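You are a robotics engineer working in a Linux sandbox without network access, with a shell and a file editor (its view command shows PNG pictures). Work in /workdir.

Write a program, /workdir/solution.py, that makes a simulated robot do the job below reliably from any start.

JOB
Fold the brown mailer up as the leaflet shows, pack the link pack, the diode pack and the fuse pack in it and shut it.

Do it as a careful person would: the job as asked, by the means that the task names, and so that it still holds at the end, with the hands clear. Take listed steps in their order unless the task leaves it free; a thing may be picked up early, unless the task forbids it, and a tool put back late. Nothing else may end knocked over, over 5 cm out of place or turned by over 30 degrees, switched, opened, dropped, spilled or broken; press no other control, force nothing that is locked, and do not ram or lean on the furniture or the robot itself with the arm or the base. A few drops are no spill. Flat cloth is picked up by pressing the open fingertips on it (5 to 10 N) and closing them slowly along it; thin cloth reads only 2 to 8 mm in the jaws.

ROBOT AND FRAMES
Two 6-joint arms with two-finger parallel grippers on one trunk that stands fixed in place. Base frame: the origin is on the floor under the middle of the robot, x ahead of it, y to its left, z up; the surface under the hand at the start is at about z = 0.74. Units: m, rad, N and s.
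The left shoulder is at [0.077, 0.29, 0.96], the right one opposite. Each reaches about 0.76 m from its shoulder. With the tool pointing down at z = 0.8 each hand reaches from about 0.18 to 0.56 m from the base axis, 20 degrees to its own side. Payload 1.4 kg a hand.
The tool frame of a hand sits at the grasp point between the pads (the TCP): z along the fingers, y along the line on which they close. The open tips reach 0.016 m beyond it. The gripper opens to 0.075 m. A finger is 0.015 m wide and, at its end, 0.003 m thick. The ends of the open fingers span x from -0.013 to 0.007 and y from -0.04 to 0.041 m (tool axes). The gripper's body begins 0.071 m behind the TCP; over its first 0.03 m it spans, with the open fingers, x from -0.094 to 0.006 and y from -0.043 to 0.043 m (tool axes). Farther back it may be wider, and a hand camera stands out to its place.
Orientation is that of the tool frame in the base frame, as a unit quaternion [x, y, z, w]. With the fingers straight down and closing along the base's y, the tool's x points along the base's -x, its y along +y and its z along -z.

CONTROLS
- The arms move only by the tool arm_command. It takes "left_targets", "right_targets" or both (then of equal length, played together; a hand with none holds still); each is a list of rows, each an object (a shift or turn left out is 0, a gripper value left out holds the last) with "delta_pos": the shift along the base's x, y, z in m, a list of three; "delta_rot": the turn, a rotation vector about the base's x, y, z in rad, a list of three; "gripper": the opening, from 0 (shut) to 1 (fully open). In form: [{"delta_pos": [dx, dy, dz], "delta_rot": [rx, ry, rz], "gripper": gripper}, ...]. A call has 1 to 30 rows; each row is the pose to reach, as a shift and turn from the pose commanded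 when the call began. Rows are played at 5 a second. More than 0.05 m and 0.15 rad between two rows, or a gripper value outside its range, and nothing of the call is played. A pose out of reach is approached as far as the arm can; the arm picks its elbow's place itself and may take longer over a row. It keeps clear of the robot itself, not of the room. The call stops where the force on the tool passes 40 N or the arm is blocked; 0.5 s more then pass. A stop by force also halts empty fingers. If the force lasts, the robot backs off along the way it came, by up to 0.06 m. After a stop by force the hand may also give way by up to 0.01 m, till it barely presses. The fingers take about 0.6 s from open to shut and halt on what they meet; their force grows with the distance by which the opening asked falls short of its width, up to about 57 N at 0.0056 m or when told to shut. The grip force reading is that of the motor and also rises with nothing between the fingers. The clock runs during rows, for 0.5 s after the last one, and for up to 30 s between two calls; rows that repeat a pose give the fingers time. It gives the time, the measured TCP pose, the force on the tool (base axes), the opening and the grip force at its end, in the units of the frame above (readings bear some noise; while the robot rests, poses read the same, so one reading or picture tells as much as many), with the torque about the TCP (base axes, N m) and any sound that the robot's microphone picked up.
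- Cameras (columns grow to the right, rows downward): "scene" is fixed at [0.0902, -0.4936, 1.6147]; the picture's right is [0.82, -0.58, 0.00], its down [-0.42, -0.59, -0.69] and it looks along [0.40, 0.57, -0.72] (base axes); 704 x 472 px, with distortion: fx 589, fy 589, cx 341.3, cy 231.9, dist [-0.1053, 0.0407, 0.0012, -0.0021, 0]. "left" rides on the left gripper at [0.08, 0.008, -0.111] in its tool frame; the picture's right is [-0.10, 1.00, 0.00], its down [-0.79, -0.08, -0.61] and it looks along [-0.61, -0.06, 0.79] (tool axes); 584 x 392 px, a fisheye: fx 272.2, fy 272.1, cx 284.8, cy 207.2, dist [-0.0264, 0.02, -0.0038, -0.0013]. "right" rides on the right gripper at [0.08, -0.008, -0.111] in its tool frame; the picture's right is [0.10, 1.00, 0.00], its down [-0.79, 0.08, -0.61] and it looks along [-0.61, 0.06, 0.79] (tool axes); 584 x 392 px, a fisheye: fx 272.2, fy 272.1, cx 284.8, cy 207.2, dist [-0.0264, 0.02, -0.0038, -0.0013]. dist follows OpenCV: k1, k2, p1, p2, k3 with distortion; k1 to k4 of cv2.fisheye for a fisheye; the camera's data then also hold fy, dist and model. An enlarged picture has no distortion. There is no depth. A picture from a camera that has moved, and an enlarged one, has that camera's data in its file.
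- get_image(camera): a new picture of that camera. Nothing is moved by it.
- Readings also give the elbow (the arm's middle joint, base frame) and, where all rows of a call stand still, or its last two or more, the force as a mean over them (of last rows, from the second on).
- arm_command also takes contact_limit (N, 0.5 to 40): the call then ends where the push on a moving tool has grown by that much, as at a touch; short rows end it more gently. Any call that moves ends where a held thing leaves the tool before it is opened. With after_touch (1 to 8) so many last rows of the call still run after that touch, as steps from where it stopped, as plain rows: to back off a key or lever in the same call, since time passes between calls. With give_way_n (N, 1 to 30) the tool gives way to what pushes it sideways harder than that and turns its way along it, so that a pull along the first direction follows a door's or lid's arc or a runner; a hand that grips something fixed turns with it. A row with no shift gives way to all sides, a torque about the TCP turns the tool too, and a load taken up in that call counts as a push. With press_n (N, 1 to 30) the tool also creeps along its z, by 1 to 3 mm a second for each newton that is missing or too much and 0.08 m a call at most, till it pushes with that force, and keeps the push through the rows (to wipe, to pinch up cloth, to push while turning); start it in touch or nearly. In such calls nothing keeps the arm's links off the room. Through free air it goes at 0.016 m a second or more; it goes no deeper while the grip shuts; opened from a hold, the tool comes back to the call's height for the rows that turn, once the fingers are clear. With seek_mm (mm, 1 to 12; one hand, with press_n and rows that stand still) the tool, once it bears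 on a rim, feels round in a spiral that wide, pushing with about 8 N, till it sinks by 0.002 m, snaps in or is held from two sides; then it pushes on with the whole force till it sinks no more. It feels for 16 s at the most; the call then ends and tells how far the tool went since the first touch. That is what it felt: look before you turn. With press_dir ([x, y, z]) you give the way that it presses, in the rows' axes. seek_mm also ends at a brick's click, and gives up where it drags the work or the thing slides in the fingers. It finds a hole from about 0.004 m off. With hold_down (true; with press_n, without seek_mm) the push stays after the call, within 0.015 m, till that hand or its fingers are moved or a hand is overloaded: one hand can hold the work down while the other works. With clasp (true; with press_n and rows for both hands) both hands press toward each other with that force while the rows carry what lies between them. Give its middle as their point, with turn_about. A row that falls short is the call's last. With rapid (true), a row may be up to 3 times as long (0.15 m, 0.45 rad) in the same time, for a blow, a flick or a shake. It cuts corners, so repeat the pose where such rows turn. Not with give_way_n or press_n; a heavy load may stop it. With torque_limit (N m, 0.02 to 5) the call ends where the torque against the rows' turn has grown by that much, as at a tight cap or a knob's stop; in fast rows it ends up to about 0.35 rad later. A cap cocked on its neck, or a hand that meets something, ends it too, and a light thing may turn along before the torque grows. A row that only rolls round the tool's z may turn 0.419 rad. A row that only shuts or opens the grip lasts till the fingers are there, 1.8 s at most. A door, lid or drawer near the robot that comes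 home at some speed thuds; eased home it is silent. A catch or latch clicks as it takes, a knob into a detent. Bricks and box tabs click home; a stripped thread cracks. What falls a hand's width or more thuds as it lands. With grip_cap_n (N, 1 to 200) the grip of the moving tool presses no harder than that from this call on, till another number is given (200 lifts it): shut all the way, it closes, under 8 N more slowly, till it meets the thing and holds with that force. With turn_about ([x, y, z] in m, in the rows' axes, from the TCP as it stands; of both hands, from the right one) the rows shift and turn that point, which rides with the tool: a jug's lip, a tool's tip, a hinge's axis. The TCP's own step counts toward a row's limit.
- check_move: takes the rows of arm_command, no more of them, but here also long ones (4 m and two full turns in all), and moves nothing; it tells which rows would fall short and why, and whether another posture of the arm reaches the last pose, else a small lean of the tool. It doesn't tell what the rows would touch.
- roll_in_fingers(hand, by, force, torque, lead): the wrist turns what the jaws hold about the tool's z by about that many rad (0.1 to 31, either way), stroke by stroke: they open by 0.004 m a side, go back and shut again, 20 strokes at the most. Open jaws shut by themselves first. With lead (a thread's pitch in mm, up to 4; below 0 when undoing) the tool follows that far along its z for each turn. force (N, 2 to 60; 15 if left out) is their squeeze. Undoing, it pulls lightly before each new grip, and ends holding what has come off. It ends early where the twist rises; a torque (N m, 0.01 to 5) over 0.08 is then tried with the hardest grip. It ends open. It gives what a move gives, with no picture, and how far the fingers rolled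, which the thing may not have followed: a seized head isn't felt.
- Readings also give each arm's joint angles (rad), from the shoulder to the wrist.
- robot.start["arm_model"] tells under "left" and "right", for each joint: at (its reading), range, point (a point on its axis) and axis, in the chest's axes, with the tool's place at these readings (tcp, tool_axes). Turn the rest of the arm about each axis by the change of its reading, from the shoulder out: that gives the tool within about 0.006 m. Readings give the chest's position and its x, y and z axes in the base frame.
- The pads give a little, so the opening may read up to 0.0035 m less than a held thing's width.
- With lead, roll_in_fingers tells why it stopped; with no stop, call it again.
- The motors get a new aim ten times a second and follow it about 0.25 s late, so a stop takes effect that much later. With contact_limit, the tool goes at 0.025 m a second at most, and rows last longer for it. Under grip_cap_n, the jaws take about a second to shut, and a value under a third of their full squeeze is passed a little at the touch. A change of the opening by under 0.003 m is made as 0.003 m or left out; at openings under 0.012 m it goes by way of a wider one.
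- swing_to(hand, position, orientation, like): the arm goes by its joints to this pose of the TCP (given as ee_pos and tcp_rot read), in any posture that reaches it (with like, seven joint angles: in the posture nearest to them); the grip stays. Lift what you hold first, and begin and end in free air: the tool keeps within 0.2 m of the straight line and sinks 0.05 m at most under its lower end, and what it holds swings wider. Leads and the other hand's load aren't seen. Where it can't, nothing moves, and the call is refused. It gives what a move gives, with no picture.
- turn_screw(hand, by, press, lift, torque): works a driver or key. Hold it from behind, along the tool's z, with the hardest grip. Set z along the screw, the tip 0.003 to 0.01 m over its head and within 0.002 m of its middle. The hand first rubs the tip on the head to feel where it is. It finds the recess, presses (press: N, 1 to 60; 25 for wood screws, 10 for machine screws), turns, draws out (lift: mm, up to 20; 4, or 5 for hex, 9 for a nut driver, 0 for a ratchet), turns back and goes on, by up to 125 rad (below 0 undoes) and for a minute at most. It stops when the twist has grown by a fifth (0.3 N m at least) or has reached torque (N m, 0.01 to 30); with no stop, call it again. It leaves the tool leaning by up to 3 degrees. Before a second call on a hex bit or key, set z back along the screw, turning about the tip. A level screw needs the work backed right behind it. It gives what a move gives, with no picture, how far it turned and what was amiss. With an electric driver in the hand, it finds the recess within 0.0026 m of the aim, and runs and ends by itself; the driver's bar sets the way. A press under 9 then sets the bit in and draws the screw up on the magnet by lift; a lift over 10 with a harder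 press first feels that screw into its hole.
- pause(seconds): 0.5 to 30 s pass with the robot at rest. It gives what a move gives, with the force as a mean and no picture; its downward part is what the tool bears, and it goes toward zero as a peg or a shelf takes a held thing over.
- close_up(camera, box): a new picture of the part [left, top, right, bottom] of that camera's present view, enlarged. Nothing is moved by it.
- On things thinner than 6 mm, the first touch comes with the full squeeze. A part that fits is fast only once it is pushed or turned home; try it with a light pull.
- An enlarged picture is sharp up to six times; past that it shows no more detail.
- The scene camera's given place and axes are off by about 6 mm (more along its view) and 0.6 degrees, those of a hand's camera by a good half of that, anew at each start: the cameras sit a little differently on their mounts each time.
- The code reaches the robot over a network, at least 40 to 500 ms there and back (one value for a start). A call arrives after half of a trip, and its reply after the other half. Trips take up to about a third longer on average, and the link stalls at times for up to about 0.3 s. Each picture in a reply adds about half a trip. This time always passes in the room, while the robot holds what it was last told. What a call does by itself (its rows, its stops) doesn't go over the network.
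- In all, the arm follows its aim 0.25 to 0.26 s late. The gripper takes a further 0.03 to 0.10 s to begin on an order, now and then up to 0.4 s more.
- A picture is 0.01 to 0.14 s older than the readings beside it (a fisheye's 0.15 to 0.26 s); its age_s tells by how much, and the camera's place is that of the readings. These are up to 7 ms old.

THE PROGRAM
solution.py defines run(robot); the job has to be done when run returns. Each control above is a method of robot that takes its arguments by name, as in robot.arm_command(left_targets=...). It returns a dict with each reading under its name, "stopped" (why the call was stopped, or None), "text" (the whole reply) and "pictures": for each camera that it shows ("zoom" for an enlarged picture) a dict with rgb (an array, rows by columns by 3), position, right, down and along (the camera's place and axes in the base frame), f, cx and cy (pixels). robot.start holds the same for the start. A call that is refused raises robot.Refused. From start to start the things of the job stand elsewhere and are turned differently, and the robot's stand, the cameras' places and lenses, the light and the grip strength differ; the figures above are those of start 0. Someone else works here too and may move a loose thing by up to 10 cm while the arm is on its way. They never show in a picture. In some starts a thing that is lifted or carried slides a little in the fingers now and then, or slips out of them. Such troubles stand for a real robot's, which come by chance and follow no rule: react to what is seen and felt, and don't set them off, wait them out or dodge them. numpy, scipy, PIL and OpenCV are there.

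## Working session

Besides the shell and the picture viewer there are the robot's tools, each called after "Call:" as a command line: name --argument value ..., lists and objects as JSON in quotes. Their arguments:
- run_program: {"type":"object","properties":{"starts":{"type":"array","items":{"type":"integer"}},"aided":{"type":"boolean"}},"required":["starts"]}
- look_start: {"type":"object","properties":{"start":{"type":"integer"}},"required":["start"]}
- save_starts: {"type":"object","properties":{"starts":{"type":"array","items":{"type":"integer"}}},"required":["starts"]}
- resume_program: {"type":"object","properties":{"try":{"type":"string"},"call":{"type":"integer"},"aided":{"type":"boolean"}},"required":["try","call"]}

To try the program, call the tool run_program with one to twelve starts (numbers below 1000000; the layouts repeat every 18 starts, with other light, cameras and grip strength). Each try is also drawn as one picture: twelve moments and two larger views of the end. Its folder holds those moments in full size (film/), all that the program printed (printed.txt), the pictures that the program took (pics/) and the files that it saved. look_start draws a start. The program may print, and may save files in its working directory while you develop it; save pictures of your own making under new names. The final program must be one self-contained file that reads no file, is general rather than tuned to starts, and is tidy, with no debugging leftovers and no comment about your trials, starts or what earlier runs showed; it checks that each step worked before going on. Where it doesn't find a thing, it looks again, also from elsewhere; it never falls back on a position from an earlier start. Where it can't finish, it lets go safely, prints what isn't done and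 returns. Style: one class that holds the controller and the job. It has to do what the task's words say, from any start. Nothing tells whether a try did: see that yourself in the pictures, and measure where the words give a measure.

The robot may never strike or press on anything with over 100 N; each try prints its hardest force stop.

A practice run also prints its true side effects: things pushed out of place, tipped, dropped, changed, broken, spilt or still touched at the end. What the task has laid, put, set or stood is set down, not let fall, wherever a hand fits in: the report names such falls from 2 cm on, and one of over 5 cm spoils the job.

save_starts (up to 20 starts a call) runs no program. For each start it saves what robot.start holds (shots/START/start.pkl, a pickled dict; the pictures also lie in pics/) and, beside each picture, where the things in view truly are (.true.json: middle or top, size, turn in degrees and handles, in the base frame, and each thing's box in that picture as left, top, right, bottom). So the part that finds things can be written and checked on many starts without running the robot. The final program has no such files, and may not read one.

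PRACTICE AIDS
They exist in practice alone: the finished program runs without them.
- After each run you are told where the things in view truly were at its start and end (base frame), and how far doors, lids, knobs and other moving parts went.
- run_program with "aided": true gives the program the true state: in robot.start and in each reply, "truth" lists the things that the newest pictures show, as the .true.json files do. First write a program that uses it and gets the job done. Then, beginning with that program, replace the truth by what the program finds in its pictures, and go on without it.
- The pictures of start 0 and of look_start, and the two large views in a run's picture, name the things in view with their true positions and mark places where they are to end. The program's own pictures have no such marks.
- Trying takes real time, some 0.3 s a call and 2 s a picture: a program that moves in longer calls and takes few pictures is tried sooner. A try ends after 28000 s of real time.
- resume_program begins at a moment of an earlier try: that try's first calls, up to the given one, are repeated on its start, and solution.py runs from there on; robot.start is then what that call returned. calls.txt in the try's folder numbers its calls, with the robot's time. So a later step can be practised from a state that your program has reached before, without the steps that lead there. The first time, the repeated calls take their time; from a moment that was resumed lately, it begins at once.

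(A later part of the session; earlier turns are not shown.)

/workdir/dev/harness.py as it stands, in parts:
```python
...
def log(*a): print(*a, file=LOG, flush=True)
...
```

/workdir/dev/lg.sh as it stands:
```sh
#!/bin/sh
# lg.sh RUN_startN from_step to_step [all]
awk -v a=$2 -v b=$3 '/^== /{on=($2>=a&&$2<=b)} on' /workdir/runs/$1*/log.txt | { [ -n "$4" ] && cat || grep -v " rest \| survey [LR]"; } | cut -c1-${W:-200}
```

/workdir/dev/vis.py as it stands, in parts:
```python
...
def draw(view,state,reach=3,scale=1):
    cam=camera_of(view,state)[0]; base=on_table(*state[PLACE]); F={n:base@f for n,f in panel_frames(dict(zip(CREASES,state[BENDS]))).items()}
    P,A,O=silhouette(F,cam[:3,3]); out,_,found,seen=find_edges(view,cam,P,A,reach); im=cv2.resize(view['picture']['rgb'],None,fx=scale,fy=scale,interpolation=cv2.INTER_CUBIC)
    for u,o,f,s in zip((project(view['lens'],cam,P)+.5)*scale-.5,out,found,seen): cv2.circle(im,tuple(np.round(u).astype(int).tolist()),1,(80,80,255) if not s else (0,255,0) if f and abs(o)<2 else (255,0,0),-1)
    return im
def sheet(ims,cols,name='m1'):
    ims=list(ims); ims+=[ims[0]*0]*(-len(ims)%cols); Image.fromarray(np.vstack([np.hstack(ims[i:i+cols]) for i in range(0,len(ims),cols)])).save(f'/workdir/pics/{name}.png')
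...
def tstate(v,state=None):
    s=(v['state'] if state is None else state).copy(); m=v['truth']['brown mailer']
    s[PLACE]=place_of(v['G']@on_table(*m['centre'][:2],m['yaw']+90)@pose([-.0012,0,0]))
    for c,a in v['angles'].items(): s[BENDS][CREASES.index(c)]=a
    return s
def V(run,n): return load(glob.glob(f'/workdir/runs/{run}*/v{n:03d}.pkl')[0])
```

```bash
cd /workdir; cat src/f_packs.py; cat dev/harness.py; cat dev/mk.py
```

```text
    # ------------------------------------------------------------------ the table and the packs

    def drag(self, keys, shifts, force, pull):
        """Presses fingertips on a flat thing and, if it is there, draws each of them over the table by its shift."""
        self.move({hand: [(shifted(T, z=.008), 0), shifted(T, z=.004), (T, 0, -2 * Z), (T, 0, -force * Z)]
                   for hand, T in keys.items()}, step=.015)
        if all(self.tip(hand)[2] > apply(T, TIP)[2] - .007 for hand, T in keys.items()):
            ends = {hand: self.tip(hand) + shifts[hand] for hand in keys}
            pushes = {hand: pull * unit(shifts[hand]) - force * Z for hand in keys}
            self.move({hand: [(T, 0, pushes[hand]), shifted(T, *shifts[hand])] for hand, T in keys.items()}, step=.008)
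            for _ in range(2):
                self.move({hand: shifted(self.aimed(hand), *np.clip(ends[hand] - self.tip(hand), -.015, .015)[:2])
                           for hand in keys}, step=.008)
        self.move({hand: [(self.here(hand), 0, SLACK), shifted(self.here(hand), z=.06)] for hand in keys}, step=.015)

    def pack_cells(self, *names):
        packs = [self.packs[name] for name in names if self.packs[name]]
        return drawn([placed([footprint(size)], *place)[0] for *place, size in packs])

    def work_room(self, x, y):
        """The cells that the blank and the fingers need for folding at this place."""
        return drawn(placed([*BLANK, FLAP_ROOM, FORK_ROOM], x, y, 0) + placed([FLAP_ROOM], TRAY_X, y, 0))

    def choose_site(self):
        """Picks the place for folding: in easy reach of both arms and clear of other things."""
        obstacles, packs = self.obstacles * (GRID[..., 0] > .25), self.pack_cells(*PACKS)

        def cost(place):
            room = self.work_room(*place)
            crowded = (obstacles * np.maximum(room, drawn(placed([ELBOW_ROOM], *place, 0)))).sum()
            return crowded + .05 * (packs * room).sum() + 200 * np.linalg.norm(np.subtract(place, (.375, .055)))

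        places = [(x, y) for x in np.arange(.34, .381, .004) for y in np.arange(.01, .091, .005)]
        self.site = on_table(*min(places, key=cost), 0)

    def clear_site(self):
        """Slides the packs out of the blank's way and the fingers'."""
        self.choose_site()
        way = [place_of(blend(self.mailer(), self.site, share)) for share in np.linspace(0, 1, 8)]
        room = np.maximum(self.work_room(*self.site[:2, 3]), drawn([o for place in way for o in placed(BLANK, *place)]))
        for _ in range(5):
            crowding = {name: (self.pack_cells(name) * room).sum() for name in PACKS}
            plans = [(*self.plan_slide(name, room), name) for name in PACKS if crowding[name] > 3]
            plans = [plan for plan in plans if plan[1] is not None]
            if not plans:
                return
            _, way, name = min(plans, key=lambda plan: plan[0])
            self.slide(name, *way)

    def grasp(self, pack):
        """A hand and base-frame pose that can take a pack by its long sides, or None."""
        x, y, yaw, size = pack
        for hand in sorted(HANDS, key=lambda hand: -SIGN[hand] * (y - self.site[1, 3])):
            poses = [on_table(x, y, yaw + flip) @ upright([.003, 0, size[2] - .01], 0, 33) for flip in (0, 180)]
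            poses = [T for T in poses if self.reachable(hand, T) and self.reachable(hand, shifted(T, z=.07))]
            if poses:
                return hand, max(poses, key=lambda T: inverse(hand, T)[1])
        return None

    def plan_slide(self, name, room):
        """Cost and way (hand, fingertip pose, shift) of the best slide of a pack off these cells and into reach."""
        x, y, yaw, size = self.packs[name]
        hand = LEFT if y > self.site[1, 3] else RIGHT
        mailer = BLANK if self.bend('back') < 45 else [footprint((.15, .24))]
        others = self.pack_cells(*set(PACKS) - {name}) + drawn(placed(mailer, *self.state[PLACE]))
        shape = stamp(placed([footprint(size, .005)], 0, 0, yaw))
        bumps = covered(self.obstacles + .3 * others, shape)
        shifts = square_grid(.2, .008).reshape(-1, 2)
        paths = on_grid(bumps, np.linspace(0, 1, 25)[:, None, None] * shifts + [x, y])
        costs = (paths.max(0) + paths[-1] + .5 * on_grid(covered(room, shape), shifts + [x, y])
                 + 60 * np.linalg.norm(shifts, axis=1))
        heading = np.arctan2(y - SHOULDER[hand][1], x - SHOULDER[hand][0]) / DEG
        presses = [on_table(x, y, heading) @ upright([0, 0, size[2]], 0, lean) for lean in (10, 20, 0, 30, 38, -10, 45)]
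        presses = [T for T in presses if self.reachable(hand, T) and self.reachable(hand, shifted(T, z=.07))]
        unreached = 5 if room.any() else 100
        best = (np.inf, None)
        for cost, shift in sorted(zip(costs, map(tuple, shifts))):
            if cost >= best[0]:
                break
            nearer = np.add(shift, .015 * unit(np.array(shift)))
            press = next((T for T in presses if self.reachable(hand, shifted(T, *shift))), None)
            if press is not None:
                cost += unreached * any(self.grasp((x + dx, y + dy, yaw, size)) is None for dx, dy in (shift, nearer))
                best = min(best, (cost, (hand, press, shift) if any(shift) else None), key=lambda plan: plan[0])
        return best

    def hover(self, hand, name, T, gap):
        """Goes over a pose at a pack and looks again; gives the pose as it now is, or None if the pack has gone."""
        self.frame, before = pose([0, 0, TABLE]), self.packs[name]
        T = invert(self.frame) @ T
        high = max(.07, min(.14, self.tip(hand)[2] - T[2, 3]))
        self.travel({hand: [(sided(hand, shifted(T, z=z)), gap) for z in (high, .07)]}, hold=2)
        self.packs[name] = now = find_pack([self.view(hand)], self.state, name)
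        if now is None or np.hypot(*np.subtract(now[:2], before[:2])) > .025:
            return None
        turned = (now[2] - before[2] + 90) % 180 - 90
        T = pose([*now[:2], 0], turn(Z, turned)) @ pose([-before[0], -before[1], 0]) @ T
        return sided(hand, T) if abs(turned) < 20 else None

    def slide(self, name, hand, press, shift):
        """Draws a pack over the table with the shut fingertips on its top."""
        T = self.hover(hand, name, press, 0)
        if T is not None:
            self.drag({hand: T}, {hand: np.array([shift[0], SIGN[hand] * shift[1], 0])}, 3, 1)
            self.packs[name] = find_pack([self.view(hand)], self.state, name)
        self.rest(hand)

    def search(self, name):
        """Looks for a pack from one place after another."""
        for T in SEARCH:
            for hand in sorted(HANDS, key=lambda hand: -SIGN[hand] * SLOTS[name]):
                self.frame = self.site
                self.travel({hand: (T, 0)}, hold=2)
                self.packs[name] = find_pack([self.view(hand)], self.state, name)
                self.rest(hand)
                if self.packs[name]:
                    return
        raise RuntimeError(f'the {name} was not found')

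    def is_packed(self, name):
        x, y, _ = apply(invert(self.mailer()), [*self.packs[name][:2], TABLE])
        return abs(x) < .04 and abs(y) < .085

    def pack(self, name):
        """Puts one pack in the tray and sees that it lies there."""
        for _ in range(8):
            if not self.packs[name]:
                self.search(name)
            if self.is_packed(name):
                return
            grasp = self.grasp(self.packs[name])
            if grasp is None:
                way = self.plan_slide(name, np.zeros(GRID.shape[:2]))[1]
                if way is None:
                    break
                self.slide(name, *way)
                continue
            hand = grasp[0]
            T = self.hover(hand, name, grasp[1], JAWS)
            try:
                if T is not None:
                    self.carry(hand, name, T)
            except RuntimeError:
                self.carrying = False
                self.withdraw(hand)
                self.packs[name] = find_pack([self.view(hand)], self.state, name)
            self.look(hand)
        raise RuntimeError(f'the {name} could not be packed')

    def holds_pack(self, hand):
        return .012 < self.gap(hand) < .052

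    def carry(self, hand, name, T):
        """Takes a pack and lays it in the tray; if that fails time and again, it is put back."""
        frame = self.frame
        self.move({hand: [shifted(T, z=.03), shifted(T, z=.012), shifted(T, z=.005), T]}, step=.02)
        self.move({hand: (T, 0)}, hold=4, grip_cap_n=22)
        for _ in range(3):
            if not self.holds_pack(hand):
                raise RuntimeError('the pack is not in the grip')
            try:
                return self.lay_in(hand, name)
            except RuntimeError:
                self.wait(1)
        self.frame = frame
        self.travel({hand: [shifted(self.here(hand), z=.08), shifted(T, z=.1)]})
        self.move({hand: [shifted(T, z=.012), shifted(T, z=.004)]}, step=.02)
        raise RuntimeError('the pack would not go in')

    def lay_in(self, hand, name):
        y = SIGN[hand] * SLOTS[name]
        end = astride([.007, y, .0125 + .076 * abs(y)], 33, 190 * y)
        self.carrying, self.frame = True, self.mailer()
        T = self.here(hand)
        self.move({hand: shifted(T, z=.04)}, step=.02)
        self.travel({hand: [shifted(T, z=max(.04, .095 - apply(T, TIP)[2])), shifted(end, -.05, .2 - y, .095)]})
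        self.locate([self.view(OTHER[hand])], {})
        if not self.holds_pack(hand):
            raise RuntimeError('the pack has slipped out')
        self.travel({hand: shifted(end, -.03, -.3 * y, .095)})
        self.move({hand: [shifted(end, -.008, -.25 * y, .075), shifted(end, 0, -.15 * y, .025), shifted(end, z=.008),
                          end]}, step=.02, hold=1)
        self.carrying = False
        self.move({hand: (end, self.gap(hand) + .009)}, hold=2)
        self.move({hand: [shifted(end, z=.02), shifted(end, -.008, -.25 * y, .07), shifted(end, -.035, -.3 * y, .11)]},
                  step=.025)
        self.travel({hand: (SEARCH[0], JAWS)}, hold=2)
        self.packs[name] = find_pack([self.view(hand)], self.state, name)


# ======================================================================= development harness
import pickle, time, traceback, sys, base64, zlib
TRUE = {'front wall': 'front', 'back wall': 'back', 'lid': 'lid', 'tuck flap': 'tuck'}
for _h in HANDS:
    TRUE.update({f'{_h} {a}': f'{_h} {b}' for a, b in {'front ear': 'front ear', 'back ear': 'back ear', 'outer wall': 'outer', 'wall top': 'top', 'inner wall': 'inner', 'lid wing': 'wing'}.items()})
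ABBR = {c: (''.join(w[0] for w in c.split()) if ' ' in c else c) for c in CREASES}
LOG = open('log.txt', 'a')
def log(*a): print(*a, file=LOG, flush=True)
def mm(v): return '(' + ','.join(f'{1000 * x:.0f}' for x in v) + ')'
class Link:
    def __init__(s, robot):
        s.robot, s.n, s.truth, s.when, s.pic, s.tt, s.t = robot, 0, {}, {}, None, 0, 0; s.note(robot.start); s.start, s.Refused = robot.start, robot.Refused
    def note(s, r):
        s.t = r.get('t', s.t)
        for t in r.get('truth') or []: n = t['name'].replace('brown mailer ', ''); s.truth[n] = t; s.when[n] = s.n
    def __getattr__(s, k):
        f = getattr(s.robot, k)
        def call(**kw):
            s.n += 1; r = f(**kw); s.note(r)
            if k == 'arm_command':
                odd = [l for l in r['text'].split('\n') if not re.match(r"right joints|left joints", l) and not re.match(r'(t|(left|right)_[a-z_ ]+|chest [a-z]+|heard|truth[a-z ]*):', l) and l.strip()]
                if odd or r['stopped']: log('  TEXT', s.n, r['stopped'] and r['stopped'][:90], [l[:200] for l in odd[:3]])
            if k == 'get_image': s.pic = r['pictures'][kw['camera']]
            return r
        return call
class Dbg(Job):
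    G = None; nv = 0; step = ''; depth = 0; flags = ()
    def angles(s, age=0): L = s.robot; return {c: L.truth[n]['now'] for n, c in TRUE.items() if n in L.truth and L.when[n] >= L.n - age}
    def raw_true(s): m = s.robot.truth['brown mailer']; return on_table(*m['centre'][:2], m['yaw'] + 90) @ pose([-.0012, 0, 0])
    def true_frame(s): return s.G @ s.raw_true()
    def aided(s): return 'brown mailer' in s.robot.truth and s.G is not None
    def state_text(s):
        if not s.aided(): return ''
        d = place_of(invert(s.mailer()) @ s.true_frame()); tilt = s.robot.truth['brown mailer'].get('tilt')
        moved = ''; seen = s.__dict__.setdefault('packseen', {})
        for n in PACKS:
            t = s.robot.truth.get(n)
            if t and n in seen and np.linalg.norm(np.subtract(t['centre'], seen[n])) > .003: moved += f" [{n[:4]}{mm(t['centre'])}{t['yaw']:.0f},{t.get('tilt')}]"
            if t and (n not in seen or moved): seen[n] = t['centre']
        return moved + f' box{mm(d[:2])}{d[2]:.0f}' + (f' tilt{tilt}' if tilt else '') + ' ' + ' '.join(f'{ABBR[c]}={a:.0f}' for c, a in s.angles().items() if abs(a) > .5)
    def move(s, keys, *a, **k):
        f = sys._getframe(1)
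        while f.f_code.co_name in ('travel', 'move'): f = f.f_back
        try: Job.move(s, keys, *a, **k); stop = ''
        except RuntimeError as e: stop = ' STOP ' + str(e)[:160]; raise
        finally:
            txt = ' '.join(f"{h[0].upper()}{mm(s.tip(h))}e{mm(s.tip(h) - apply(s.aimed(h), TIP))}g{1000 * s.gap(h):.1f}f{np.round(np.array(s.reading[h + '_contact_force']) @ s.own_axes(h)).astype(int).tolist()}".replace(' ', '') for h in keys)
            heard = re.search(r'heard: [^\n]*', s.reading['text'])
            log(f"  {s.robot.n} t{s.robot.t:.0f} {f.f_code.co_name} {txt}{s.state_text()}{' ' + heard[0] if heard else ''}{locals().get('stop', ' CRASH')}")
    def misfit(s, c):
        m = Job.misfit(s, c); s.mf = getattr(s, 'mf', [])[-1:] + [m]; s.mn = getattr(s, 'mn', 0) + 1
        if s.mn % 2 == 0 and (s.mf[0] > .075 or s.mf[0] > s.mf[1] + .015): log('  MISFIT', s.robot.n, np.round(s.mf, 3))
        return m
    def view(s, h):
        v = Job.view(s, h); s.nv += 1; v['n'] = s.nv; L = s.robot
        pickle.dump(dict({k: v[k] for k in ('hand', 'mount', 'joints', 'n')}, picture=L.pic, truth=dict(L.truth), angles=s.angles(10 ** 6), fresh=s.angles(), state=s.state.copy(), G=s.G, step=s.step, call=L.n,
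                         arms={h: s.true_joints(h) for h in HANDS}, gaps={h: s.gap(h) for h in HANDS}), open(f'v{s.nv:03d}.pkl', 'wb'))
        return v
    def survey(s):
        Job.survey(s)
        if 'brown mailer' in s.robot.truth: s.G = s.mailer() @ invert(s.raw_true())
        log('  survey', np.round(s.state[PLACE], 3), {n: p and np.round(p[:3], 3).tolist() for n, p in s.packs.items()})
        pickle.dump(dict(state=s.state, obstacles=s.obstacles, walls=s.walls, packs=s.packs, G=s.G), open('survey.pkl', 'wb'))
    def choose_site(s): Job.choose_site(s); log('  site', np.round(place_of(s.site), 3))
    def slide(s, name, *a):
        log('  slide', name, np.round(s.packs[name][:3], 3), a[0], np.round(a[2], 3)); Job.slide(s, name, *a); s.pack_text(name)
    def pack_text(s, name):
        t = s.robot.truth.get(name); p = s.packs[name]
        log('  pack', name, p and np.round(p[:3], 3), 'true', t and s.aided() and (np.round(apply(s.G, t['centre']), 3), t['yaw'], t.get('tilt'), mm(apply(invert(s.raw_true()), t['centre']))))
    def hover(s, hand, name, *a): T = Job.hover(s, hand, name, *a); s.pack_text(name); return T
    def carry(s, hand, name, *a): Job.carry(s, hand, name, *a); s.pack_text(name)
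    def locate(s, views, expected, *a, **k):
        before = s.state.copy(); t0 = time.process_time(); err = None
        try: Job.locate(s, views, expected, *a, **k)
        except RuntimeError as e: err = e
        pickle.dump(dict(views=[v['n'] for v in views], expected=expected, before=before, after=s.state.copy(), step=s.step), open(f'loc{views[0]["n"]:03d}.pkl', 'wb'))
        txt = f'  LOC v{views[0]["n"]} {np.round(s.state[PLACE], 3)} {time.process_time() - t0:.1f}s {s.agreement:.2f}' + (f' ERR {err}' if err else '')
        if s.aided():
            d = place_of(invert(s.mailer()) @ s.true_frame()); A = s.angles(len(views)); bad = np.hypot(*d[:2]) > .004 or abs(d[2]) > 1.6
            txt += f' off{mm(d[:2])}{d[2]:.1f}' + (' BAD' if bad else '') + ' ' + ' '.join(f'{ABBR[c]}={a:.0f}/{s.bend(c):.0f}' + '!' * int(abs(a - s.bend(c)) > 6) for c, a in A.items() if abs(a - s.bend(c)) > 3 or c in expected)
            if HELP:
                err = None
                if bad: s.state[PLACE] = place_of(s.true_frame())
                for c, a in A.items():
                    if abs(a - s.bend(c)) > 6: s.state[BENDS][CREASES.index(c)] = a
                s.frame = s.mailer()
        else: txt += ' ' + ' '.join(f'{ABBR[c]}={s.bend(c):.0f}' for c in CREASES if abs(s.bend(c)) > 3)
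        log(txt)
        if err: raise err
    def look(s, *hands, **k):
        Job.look(s, *hands, **k)
        if EXTRA:
            for h in hands: EXTRA(s, h)
    def steps(s):
        def wrap(i, name, step, *a):
            s.step = name; L = s.robot; log(f'== {i} {name} call {L.n} t {L.t:.0f}')
            pickle.dump(dict(job={k: v for k, v in s.__dict__.items() if k != 'robot'} | {'reading': {k: v for k, v in s.reading.items() if k not in ('pictures', 'truth', 'arm_model')}}, link=(L.n, L.truth, L.when), i=i), open(f'state{i:02d}.pkl', 'wb'))
            step(*a)
        return [(name, [wrap, i, name, *call]) for i, (name, call) in enumerate(Job.steps(s)) if FIRST <= i <= LAST]
def run(robot):
    link = Link(robot)
    if STATE:
        j = Dbg.__new__(Dbg); j.__dict__.update(STATE['job']); j.robot = link; link.n, link.truth, link.when = STATE['link']
    else: j = Dbg(link)
    try: MAIN(j)
    except Exception: log(traceback.format_exc()); print(traceback.format_exc()[-600:])
    log('END', j.step, link.n, link.t, j.state_text()); print('END', j.step, link.n, round(link.t), j.state_text())
STATE, FIRST, LAST, HELP, EXTRA, MAIN = None, 0, 99, True, None, lambda j: j.run()
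#!/usr/bin/env python3
"""mk.py [RUN STEP] [NAME=value ...] [extra.py] : solution.py = src + harness"""
import sys,glob,pickle,base64,zlib
src=''.join(open(f).read() for f in sorted(glob.glob('/workdir/src/*.py')))+open('/workdir/dev/harness.py').read()
pos=[a for a in sys.argv[1:] if '=' not in a and not a.endswith('.py')]
if pos:
    f=glob.glob(f'/workdir/runs/{pos[0]}*/state{int(pos[1]):02d}.pkl')[0]; raw=open(f,'rb').read(); st=pickle.loads(raw)
    src+=f"STATE=pickle.loads(zlib.decompress(base64.b64decode({base64.b64encode(zlib.compress(raw))!r}))); FIRST={st['i']}\n"; print('try',f.split('/')[-2],'call',st['link'][0])
for a in sys.argv[1:]:
    if a.endswith('.py'): src+=open(a).read()
    elif '=' in a: src+=a+'\n'
open('/workdir/solution.py','w').write(src); compile(src,'solution.py','exec')
```

```bash
cd /workdir; W=190 dev/lg.sh 071_start0 12 15 | head -70
```

```text
== 12 take lid right call 225 t 477
  TEXT 226 None ['stops so far: 1, the hardest at 40 N']
  MISFIT 226 [0.088 0.136]
  226 t480 take_lid R(49,143,175)e(-4,5,-12)g55.0f[-7,0,-1] box(2,0)-0 back=88 lid=-2 lfe=-9 lt=-1 li=20 rt=87 rw=10
  TEXT 227 None ['stops so far: 1, the hardest at 40 N']
  227 t482 take_lid R(45,86,99)e(-8,3,-8)g55.0f[-5,3,1] box(2,0)-0 back=88 lid=-2 rfe=90 rbe=90 ro=90 rt=87 ri=92 rw=10
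  TEXT 228 None ['stops so far: 1, the hardest at 40 N']
  MISFIT 228 [0.076 0.112]
  228 t484 grip R(50,87,100)e(-3,4,-7)g2.6f[-3,1,2] box(-5,4)-4 tilt3 back=89 lid=4 lo=1 lw=5 rfe=90 rbe=90 ro=90 rt=87 ri=92 rw=-2
  TEXT 229 None ['stops so far: 1, the hardest at 40 N']
  229 t486 take_hold R(48,87,94)e(-11,4,-13)g2.2f[-2,1,21] L(60,85,103)e(-1,-2,4)g2.2f[-5,-3,2] box(-9,2)-2 tilt5 back=89 lid=2 lw=1 rfe=90 rbe=90 ro=90 rt=87 ri=92 rw=-1
  TEXT 230 None ['stops so far: 1, the hardest at 40 N']
  230 t489 release L(59,143,183)e(-1,3,-1)g35.2f[-5,-3,-2] box(-10,1)-1 tilt5 back=89 lid=2 rfe=90 rbe=90 ro=90 rt=87 ri=92
  TEXT 231 None ['stops so far: 1, the hardest at 40 N']
  LOC v41 [ 0.37   0.077 -0.977] 5.7s 0.86 off(-3,0)-0.1 lw=0/-6! rbe=90/82! ro=90/83! rt=87/94! ri=92/62!
  TEXT 233 None ['stops so far: 1, the hardest at 40 N']
  233 t499 steady R(47,89,94)e(-12,6,-13)g2.2f[6,1,16] box(-5,0)1 back=91 lid=-2 li=20 rfe=90 rbe=90 ro=90 rt=87 ri=93
== 13 shift again call 233 t 499
  TEXT 234 None ['stops so far: 1, the hardest at 40 N']
  234 t503 grip_front L(-61,65,97)e(-4,3,-7)g33.9f[-6,1,-1] box(-5,0)1 front=88 back=91 lid=-2 lfe=-9 rfe=90 rbe=90 ro=90 rt=87 ri=93 rw=1
  TEXT 235 None ['stops so far: 1, the hardest at 40 N']
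  235 t504 grip_front L(-63,64,37)e(-6,2,-7)g33.9f[1,1,4] box(-5,0)1 front=88 back=91 lid=-2 lfe=-9 lo=1 rfe=90 rbe=90 ro=90 rt=87 ri=93 rw=1
  TEXT 236 None ['stops so far: 1, the hardest at 40 N']
  236 t506 grip L(-62,63,37)e(-5,1,-7)g2.6f[-1,2,5] box(-5,0)1 front=90 back=91 lid=-2 lfe=-9 lo=1 rfe=90 rbe=90 ro=90 rt=87 ri=93 rw=1
  TEXT 237 None ['stops so far: 1, the hardest at 40 N']
  MISFIT 237 [0.096 0.118]
  237 t509 shift_tray L(-32,54,38)e(-6,4,-6)g2.6f[-9,4,3] R(82,98,99)e(-11,5,-8)g2.2f[-5,0,6] box(23,-9)-0 front=91 back=89 lid=-2 lfe=-9 lo=1 rfe=90 rbe=90 ro=90 rt=86 ri=93
  TEXT 238 None ['stops so far: 1, the hardest at 40 N']
  238 t511 steady R(48,89,95)e(-12,6,-12)g2.2f[4,0,15] box(-7,2)-1 front=91 back=89 lid=-2 lfe=-9 lo=1 rfe=90 rbe=90 ro=90 rt=86 ri=93
  TEXT 239 None ['stops so far: 1, the hardest at 40 N']
  239 t513 release L(-61,68,116)e(-0,2,-1)g35.5f[-1,0,-4] box(-8,1)-0 front=91 back=90 lid=-2 lfe=-9 rfe=90 rbe=90 ro=90 rt=86 ri=93
  TEXT 240 None ['stops so far: 1, the hardest at 40 N']
  LOC v42 [ 0.391  0.07  -0.204] 0.1s 0.97 off(1,-4)0.1 BAD lid=-2/3 li=20/14
  TEXT 242 None ['stops so far: 1, the hardest at 40 N']
  242 t518 steady R(51,90,94)e(-10,7,-13)g2.2f[6,0,15] box(-1,0)0 back=90 lid=-1 li=20 rfe=90 rbe=90 ro=90 rt=86 ri=93
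== 14 left ears call 242 t 518
  TEXT 243 None ['stops so far: 1, the hardest at 40 N']
  MISFIT 243 [0.086 0.186]
  243 t522 fold_back_ear L(76,179,58)e(-3,7,-5)g0.0f[-9,-3,1] box(-1,0)0 lid=-1 lo=1 li=20 rbe=90 ro=90 rt=86 ri=93
  TEXT 244 None ['stops so far: 1, the hardest at 40 N']
  244 t523 fold_back_ear L(86,130,10)e(-3,3,-4)g0.0f[1,1,1] box(-1,0)0 lid=-1 lo=1 li=20 rbe=90 ro=90 rt=86 ri=93
  TEXT 245 None ['stops so far: 1, the hardest at 40 N']
  TEXT 246 None ['stops so far: 1, the hardest at 40 N']
  246 t532 fold_back_ear L(28,74,13)e(-2,1,-4)g0.0f[0,2,3] box(-4,-2)2 back=90 lid=-1 lfe=-9 lbe=148 lo=1 rbe=90 ro=90 rt=86 ri=93 rw=3
  TEXT 247 None ['stops so far: 1, the hardest at 40 N']
  247 t534 fold_back_ear L(23,174,76)e(-1,4,-1)g0.0f[-1,-2,-4] box(-4,-2)2 lid=-1 lbe=84 lo=1 li=20 rbe=90 ro=90 rt=86 ri=93 rw=3
  TEXT 248 None ['stops so far: 1, the hardest at 40 N']
  LOC v43 [0.386 0.066 1.289] 0.4s 0.98 off(2,-2)0.6 li=20/14! ro=90/94 rw=3/-1
  TEXT 250 None ['stops so far: 1, the hardest at 40 N']
  250 t539 steady R(57,89,94)e(-7,6,-13)g2.2f[-2,2,20] box(2,-2)1 tilt1 back=90 lid=-2 li=20 rfe=90 rbe=90 ro=90 rt=86 ri=93 rw=2
  TEXT 251 None ['stops so far: 1, the hardest at 40 N']
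  MISFIT 251 [0.086 0.153]
  251 t543 fold_front_ear L(-69,133,94)e(-5,2,-7)g41.3f[-3,4,0] box(2,-1)1 back=90 lid=-2 lfe=-9 lo=1 rfe=90 rbe=90 ro=90 rt=86 ri=93 rw=2
  TEXT 252 None ['stops so far: 1, the hardest at 40 N']
  252 t544 fold_front_ear L(-49,125,58)e(15,-6,17)g41.3f[-5,1,22] box(2,-1)1 lid=-2 lfe=68 lbe=84 lo=1 li=20 rbe=90 ro=90 rt=86 ri=93 rw=2
  TEXT 253 None ['stops so far: 1, the hardest at 40 N']
  253 t546 fold_front_ear L(-30,115,61)e(24,-13,19)g0.0f[-6,1,16] box(2,-1)1 lid=-2 lfe=66 lbe=84 lo=1 rbe=90 ro=90 rt=86 ri=93 rw=1
  TEXT 254 None ['stops so far: 1, the hardest at 40 N']
  MISFIT 254 [0.076 0.153]
  254 t547 grip L(-29,115,61)e(14,-11,19)g0.0f[-7,1,16] box(2,-1)1 lid=-2 lfe=66 lbe=84 lo=1 rbe=90 ro=90 rt=86 ri=93 rw=1
  TEXT 255 None ['stops so far: 1, the hardest at 40 N']
  255 t548 steady R(57,89,94)e(-7,6,-13)g2.2f[-1,3,20] box(2,-1)1 lid=-2 lfe=66 lbe=84 lo=1 rbe=90 ro=90 rt=86 ri=93 rw=1
  TEXT 256 None ['stops so far: 1, the hardest at 40 N']
  256 t552 withdraw L(-41,111,160)e(-2,2,1)g25.0f[0,1,-3] box(2,-1)1 back=90 lid=-2 lfe=34 rfe=90 rbe=90 ro=90 rt=86 ri=93 rw=1
  TEXT 257 None ['stops so far: 1, the hardest at 40 N']
  LOC v44 [0.387 0.067 1.543] 0.4s 0.95 off(1,-2)0.4 ro=90/93
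  TEXT 259 None ['stops so far: 1, the hardest at 40 N']
  259 t557 steady R(56,90,94)e(-10,7,-13)g2.2f[-2,3,21] box(1,-2)0 tilt1 back=90 lid=-2 li=20 rfe=90 rbe=90 ro=90 rt=86 ri=93 rw=1
== 15 left side call 259 t 557
  TEXT 260 None ['stops so far: 1, the hardest at 40 N']
```

```bash
cd /workdir; cat > dev/lg.sh <<'E'
#!/bin/sh
# lg.sh RUN_startN from_step to_step [all]
awk -v a=$2 -v b=$3 '/^== /{on=($2>=a&&$2<=b)} on' /workdir/runs/$1*/log.txt | grep -v "TEXT [0-9]* None \['stops so far[^,]*,[^,]*\]$\|MISFIT" | { [ -n "$4" ] && cat || grep -v " rest \| survey [LR]"; } | sed -E 's/ (rfe=(9[01]|89) rbe=(9[01]|89) ro=(9[01]|89) rt=[0-9]+ ri=[0-9]+)/ R*/; s/ [lr][owti]=-?[0-3]\b//g' | cut -c1-${W:-200}
E
python3 - <<'E'
import re
p='/workdir/dev/harness.py'; s=open(p).read()
s=s.replace("""if not re.match(r"right joints|left joints", l)""","""if not re.match(r"right joints|left joints|stops so far", l)""")
open(p,'w').write(s)
E
for s in 0 3 5 10 12; do echo "--- $s"; W=150 dev/lg.sh 071_start$s 10 14 | grep -A1 "fold_front_ear.*g41" | grep -v "^--" ; done; W=170 dev/lg.sh 071_start0 15 15 | head -24
```

```text
--- 0
  149 t315 fold_front_ear R(-64,130,97)e(-0,-1,-3)g41.0f[-2,4,-1] box(2,0)0 back=88 rfe=-9 rbe=88 rw=7
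  150 t317 fold_front_ear R(-65,132,37)e(-2,1,-3)g41.0f[0,1,3] box(2,0)0 front=86 back=88 rfe=-9 rbe=88 ri=22
  151 t319 fold_front_ear R(-48,124,38)e(5,-4,-3)g1.9f[-5,4,0] box(-1,0)-1 front=84 back=87 lid=1 rfe=32 rbe=88 ri=22 rw=7
  251 t543 fold_front_ear L(-69,133,94)e(-5,2,-7)g41.3f[-3,4,0] box(2,-1)1 back=90 lid=-2 lfe=-9 R*
  252 t544 fold_front_ear L(-49,125,58)e(15,-6,17)g41.3f[-5,1,22] box(2,-1)1 lid=-2 lfe=68 lbe=84 li=20 rbe=90 ro=90 rt=86 ri=93
  253 t546 fold_front_ear L(-30,115,61)e(24,-13,19)g0.0f[-6,1,16] box(2,-1)1 lid=-2 lfe=66 lbe=84 rbe=90 ro=90 rt=86 ri=93
--- 3
  130 t264 fold_front_ear R(-67,133,98)e(-3,2,-3)g41.2f[-4,5,-1] box(2,1)-0 back=88 lid=1 rfe=-12 rbe=81 rw=6
  131 t265 fold_front_ear R(-66,132,39)e(-2,2,-2)g41.2f[1,0,2] box(2,1)-0 front=87 back=88 lid=1 rfe=-12 rbe=81 ri=21
  132 t267 fold_front_ear R(-46,128,40)e(8,-1,-1)g2.3f[-3,2,-1] box(1,1)-0 back=88 lid=2 rfe=31 rbe=81 ri=21 rw=6
  204 t413 fold_front_ear L(-68,133,95)e(-4,3,-6)g41.2f[-2,3,0] box(-1,-1)1 tilt6 back=89 lid=5 lfe=-12 lbe=86 rbe=90 ro=90 rt=86 ri=93
  205 t415 fold_front_ear L(-69,134,36)e(-6,3,-4)g41.2f[0,1,2] box(-2,-1)1 lid=1 lfe=-12 lbe=86 li=21 rbe=90 ro=90 rt=86 ri=93
  206 t416 fold_front_ear L(-51,126,38)e(2,-3,-3)g2.1f[-3,1,-1] box(-6,-1)3 lid=1 lfe=33 lbe=86 li=21 rbe=90 ro=90 rt=86 ri=93 rw=4
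--- 5
  148 t324 fold_front_ear R(-65,131,97)e(-2,0,-4)g41.1f[-3,5,0] box(-0,-1)0 back=88 rfe=-13 rbe=88 rw=8
  149 t326 fold_front_ear R(-64,131,40)e(-1,0,-0)g41.1f[1,0,4] box(-0,-1)0 front=88 back=88 rfe=-13 rbe=88 ri=21
  150 t327 fold_front_ear R(-48,125,42)e(5,-4,1)g2.0f[-4,4,1] box(-3,-1)-1 front=84 back=86 lid=2 rfe=32 rbe=88 ri=21 rw=8
  240 t523 fold_front_ear L(-68,132,96)e(-4,2,-5)g41.1f[-4,4,-1] box(-1,-0)-0 back=90 lid=-2 lfe=-13 R*
  241 t525 fold_front_ear L(-51,125,59)e(12,-6,18)g40.8f[-4,1,24] box(-1,-0)-0 lid=-2 lfe=64 lbe=81 li=20 rbe=90 ro=90 rt=90 ri=89
--- 10
  161 t318 fold_front_ear R(-64,131,99)e(-0,0,-2)g41.4f[-3,5,0] box(1,2)-0 back=89 lid=1 rfe=-11 rbe=83 rw=8
  162 t319 fold_front_ear R(-66,132,40)e(-3,1,-1)g41.4f[0,0,2] box(1,2)-0 back=89 lid=1 rfe=-11 rbe=83 ri=22
  163 t321 fold_front_ear R(-46,126,42)e(7,-2,1)g2.2f[-4,1,1] box(-2,2)-0 front=83 back=88 lid=2 rfe=32 rbe=82 ri=22 rw=8
  217 t436 fold_front_ear L(-65,131,98)e(-1,0,-3)g41.1f[-3,4,-1] box(-1,1)1 tilt1 back=90 lid=-2 lfe=-10 R*
  218 t438 fold_front_ear L(-66,131,39)e(-3,1,-2)g41.1f[1,1,3] box(-1,1)1 lid=-2 lfe=-11 lbe=85 li=21 rbe=90 ro=90 rt=80 ri=99
  219 t444 fold_front_ear L(-48,125,40)e(6,-4,-1)g2.2f[-4,-1,-1] box(-4,0)1 lid=-2 lfe=32 lbe=85 li=21 rbe=90 ro=90 rt=80 ri=100
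--- 12
  224 t457 fold_front_ear L(-67,131,94)e(-4,0,-6)g41.2f[-3,3,0] box(-3,0)1 tilt4 back=89 lid=3 lfe=-12 lbe=86 R*
  225 t459 fold_front_ear L(-68,132,35)e(-4,1,-6)g41.2f[2,0,2] box(-3,0)1 lid=1 lfe=-12 lbe=86 li=21 rbe=90 ro=90 rt=92 ri=88
  226 t461 fold_front_ear L(-51,125,36)e(2,-4,-5)g2.0f[-4,1,0] box(-5,-1)1 lid=1 lfe=33 lbe=86 li=21 rbe=90 ro=90 rt=91 ri=88
== 15 left side call 259 t 557
  260 t559 push_flap L(-1,244,47)e(-3,5,-6)g0.0f[-4,-2,2] box(1,-2)0 tilt1 back=90 lid=-2 li=20 R*
  261 t561 push_flap L(-6,247,-1)e(-9,3,-3)g0.0f[1,-1,5] box(-0,-2)0 back=90 lid=-2 li=20 R*
  262 t565 push_flap L(9,139,100)e(-6,-5,1)g19.8f[5,1,0] box(-0,-2)0 tilt1 lid=-2 lfe=34 lbe=84 li=26 rbe=90 ro=90 rt=86 ri=93
  263 t567 push_flap L(9,102,71)e(-12,-1,-11)g74.9f[0,1,2] box(-0,-1)0 tilt1 lid=-2 lfe=34 lbe=84 rbe=90 ro=90 rt=86 ri=93
  264 t569 push_flap L(8,90,53)e(-13,5,-16)g45.1f[1,1,3] box(-0,-1)0 tilt1 lid=-2 lfe=34 lbe=84 rbe=90 ro=90 rt=86 ri=93
  265 t570 push_flap L(5,89,43)e(-16,3,-16)g41.0f[-5,2,2] box(-0,-1)0 tilt1 lid=-2 lfe=34 lbe=84 rbe=90 ro=90 rt=86 ri=93
  266 t573 lock_side L(12,89,31)e(-9,-2,-9)g28.2f[-3,3,2] box(-0,-1)0 lid=-2 lfe=34 lbe=89 rbe=90 ro=90 rt=86 ri=93
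  267 t574 lock_side L(17,91,25)e(-4,-5,-6)g16.0f[-4,3,2] box(-0,-1)0 lid=-2 lfe=34 lbe=93 rbe=90 ro=90 rt=86 ri=93
  268 t576 lock_side L(17,100,20)e(-4,-0,-6)g2.6f[-3,1,1] box(-0,-1)0 lid=-2 lfe=34 lbe=89 li=26 rbe=90 ro=90 rt=86 ri=93
  269 t577 steady R(56,89,94)e(-10,6,-13)g2.2f[-1,3,21] box(-0,-1)0 lid=-2 lfe=34 lbe=89 li=26 rbe=90 ro=90 rt=86 ri=93
  270 t581 withdraw L(-11,101,111)e(-0,1,2)g24.6f[1,2,-4] box(-0,-1)0 back=89 lid=-2 lfe=27 lbe=84 R*
  LOC v45 [0.388 0.068 1.63 ] 0.5s 0.98 off(-1,-2)0.3 lid=-2/2 li=26/20! rt=86/82/-2
  273 t585 steady R(56,90,94)e(-11,7,-13)g2.2f[-1,5,20] box(-1,-2)0 back=89 lid=-2 li=26 R*
  274 t587 push_flap L(-3,238,56)e(-5,4,-7)g0.0f[-5,-2,1] box(-1,-2)0 back=89 lid=-2 li=26 R*
  275 t589 push_flap L(-6,243,6)e(-8,3,-7)g0.0f[1,-2,2] box(-1,-2)0 back=89 lid=-2 li=26 R*
  276 t592 push_flap L(7,138,99)e(-7,-5,0)g19.8f[5,1,-2] box(-1,-1)0 lid=-2 lfe=27 lbe=84 li=27 rbe=90 ro=90 rt=86 ri=93
  277 t594 push_flap L(8,102,70)e(-13,-1,-11)g74.9f[1,1,4] box(-1,-1)0 lid=-2 lfe=27 lbe=84 rbe=90 ro=90 rt=86 ri=93
  278 t596 push_flap L(8,91,52)e(-13,6,-17)g49.9f[1,1,3] box(-1,-1)0 lid=-2 lfe=27 lbe=84 rbe=90 ro=90 rt=86 ri=93
  279 t598 push_flap L(4,90,40)e(-17,4,-19)g41.9f[-4,2,3] box(-1,-1)0 lid=-2 lfe=27 lbe=84 rbe=90 ro=90 rt=86 ri=93
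  280 t600 lock_side L(12,89,30)e(-9,-2,-10)g28.2f[-5,2,3] box(-1,-1)0 lid=-2 lfe=27 lbe=88 rbe=90 ro=90 rt=86 ri=93
  281 t602 lock_side L(16,90,26)e(-5,-6,-6)g16.6f[-3,3,2] box(-1,-1)0 lid=-2 lfe=27 lbe=93 rbe=90 ro=90 rt=86 ri=93
  282 t604 lock_side L(16,100,19)e(-5,-0,-7)g2.6f[-3,2,2] box(-2,-1)0 lid=-2 lfe=27 lbe=89 rbe=90 ro=90 rt=86 ri=93
  283 t605 steady R(55,90,93)e(-12,7,-14)g2.2f[-1,3,21] box(-2,-1)0 lid=-2 lfe=27 lbe=89 rbe=90 ro=90 rt=86 ri=93
```

```bash
cd /workdir; cat dev/vis.py | head -60; python3 - <<'E'
import sys; sys.path.insert(0,'dev')
from vis import *
ims=[]
for n in (43,44,45):
    v=V('071_start0',n); ims.append(v['picture']['rgb'])
v=V('071_start0',44); ims.append(draw(v,tstate(v),scale=1))
sheet(ims,2)
E
```

```text
import sys,glob,pickle,time
exec(open('/workdir/src/a_geometry.py').read()); exec(open('/workdir/src/b_vision.py').read())
from PIL import Image
np.set_printoptions(precision=4,suppress=True,linewidth=200)
def load(f):
    d=pickle.load(open(f,'rb')); return dict(d,**prepare(d['picture']))
def truth(views,name='brown mailer'):
    for v in views[::-1]:
        for t in v['truth'] or []:
            if t['name']==name: return t
def tplace(views): t=truth(views); return np.array([*t['centre'][:2],t['yaw']+90])
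def draw(view,state,reach=3,scale=1):
    cam=camera_of(view,state)[0]; base=on_table(*state[PLACE]); F={n:base@f for n,f in panel_frames(dict(zip(CREASES,state[BENDS]))).items()}
    P,A,O=silhouette(F,cam[:3,3]); out,_,found,seen=find_edges(view,cam,P,A,reach); im=cv2.resize(view['picture']['rgb'],None,fx=scale,fy=scale,interpolation=cv2.INTER_CUBIC)
    for u,o,f,s in zip((project(view['lens'],cam,P)+.5)*scale-.5,out,found,seen): cv2.circle(im,tuple(np.round(u).astype(int).tolist()),1,(80,80,255) if not s else (0,255,0) if f and abs(o)<2 else (255,0,0),-1)
    return im
def sheet(ims,cols,name='m1'):
    ims=list(ims); ims+=[ims[0]*0]*(-len(ims)%cols); Image.fromarray(np.vstack([np.hstack(ims[i:i+cols]) for i in range(0,len(ims),cols)])).save(f'/workdir/pics/{name}.png')
SPREAD=np.r_[.03,.03,6,np.full(len(CREASES),.5),ARM_SPREAD,ARM_SPREAD]
def tstate(v,state=None):
    s=(v['state'] if state is None else state).copy(); m=v['truth']['brown mailer']
    s[PLACE]=place_of(v['G']@on_table(*m['centre'][:2],m['yaw']+90)@pose([-.0012,0,0]))
    for c,a in v['angles'].items(): s[BENDS][CREASES.index(c)]=a
    return s
def V(run,n): return load(glob.glob(f'/workdir/runs/{run}*/v{n:03d}.pkl')[0])
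```

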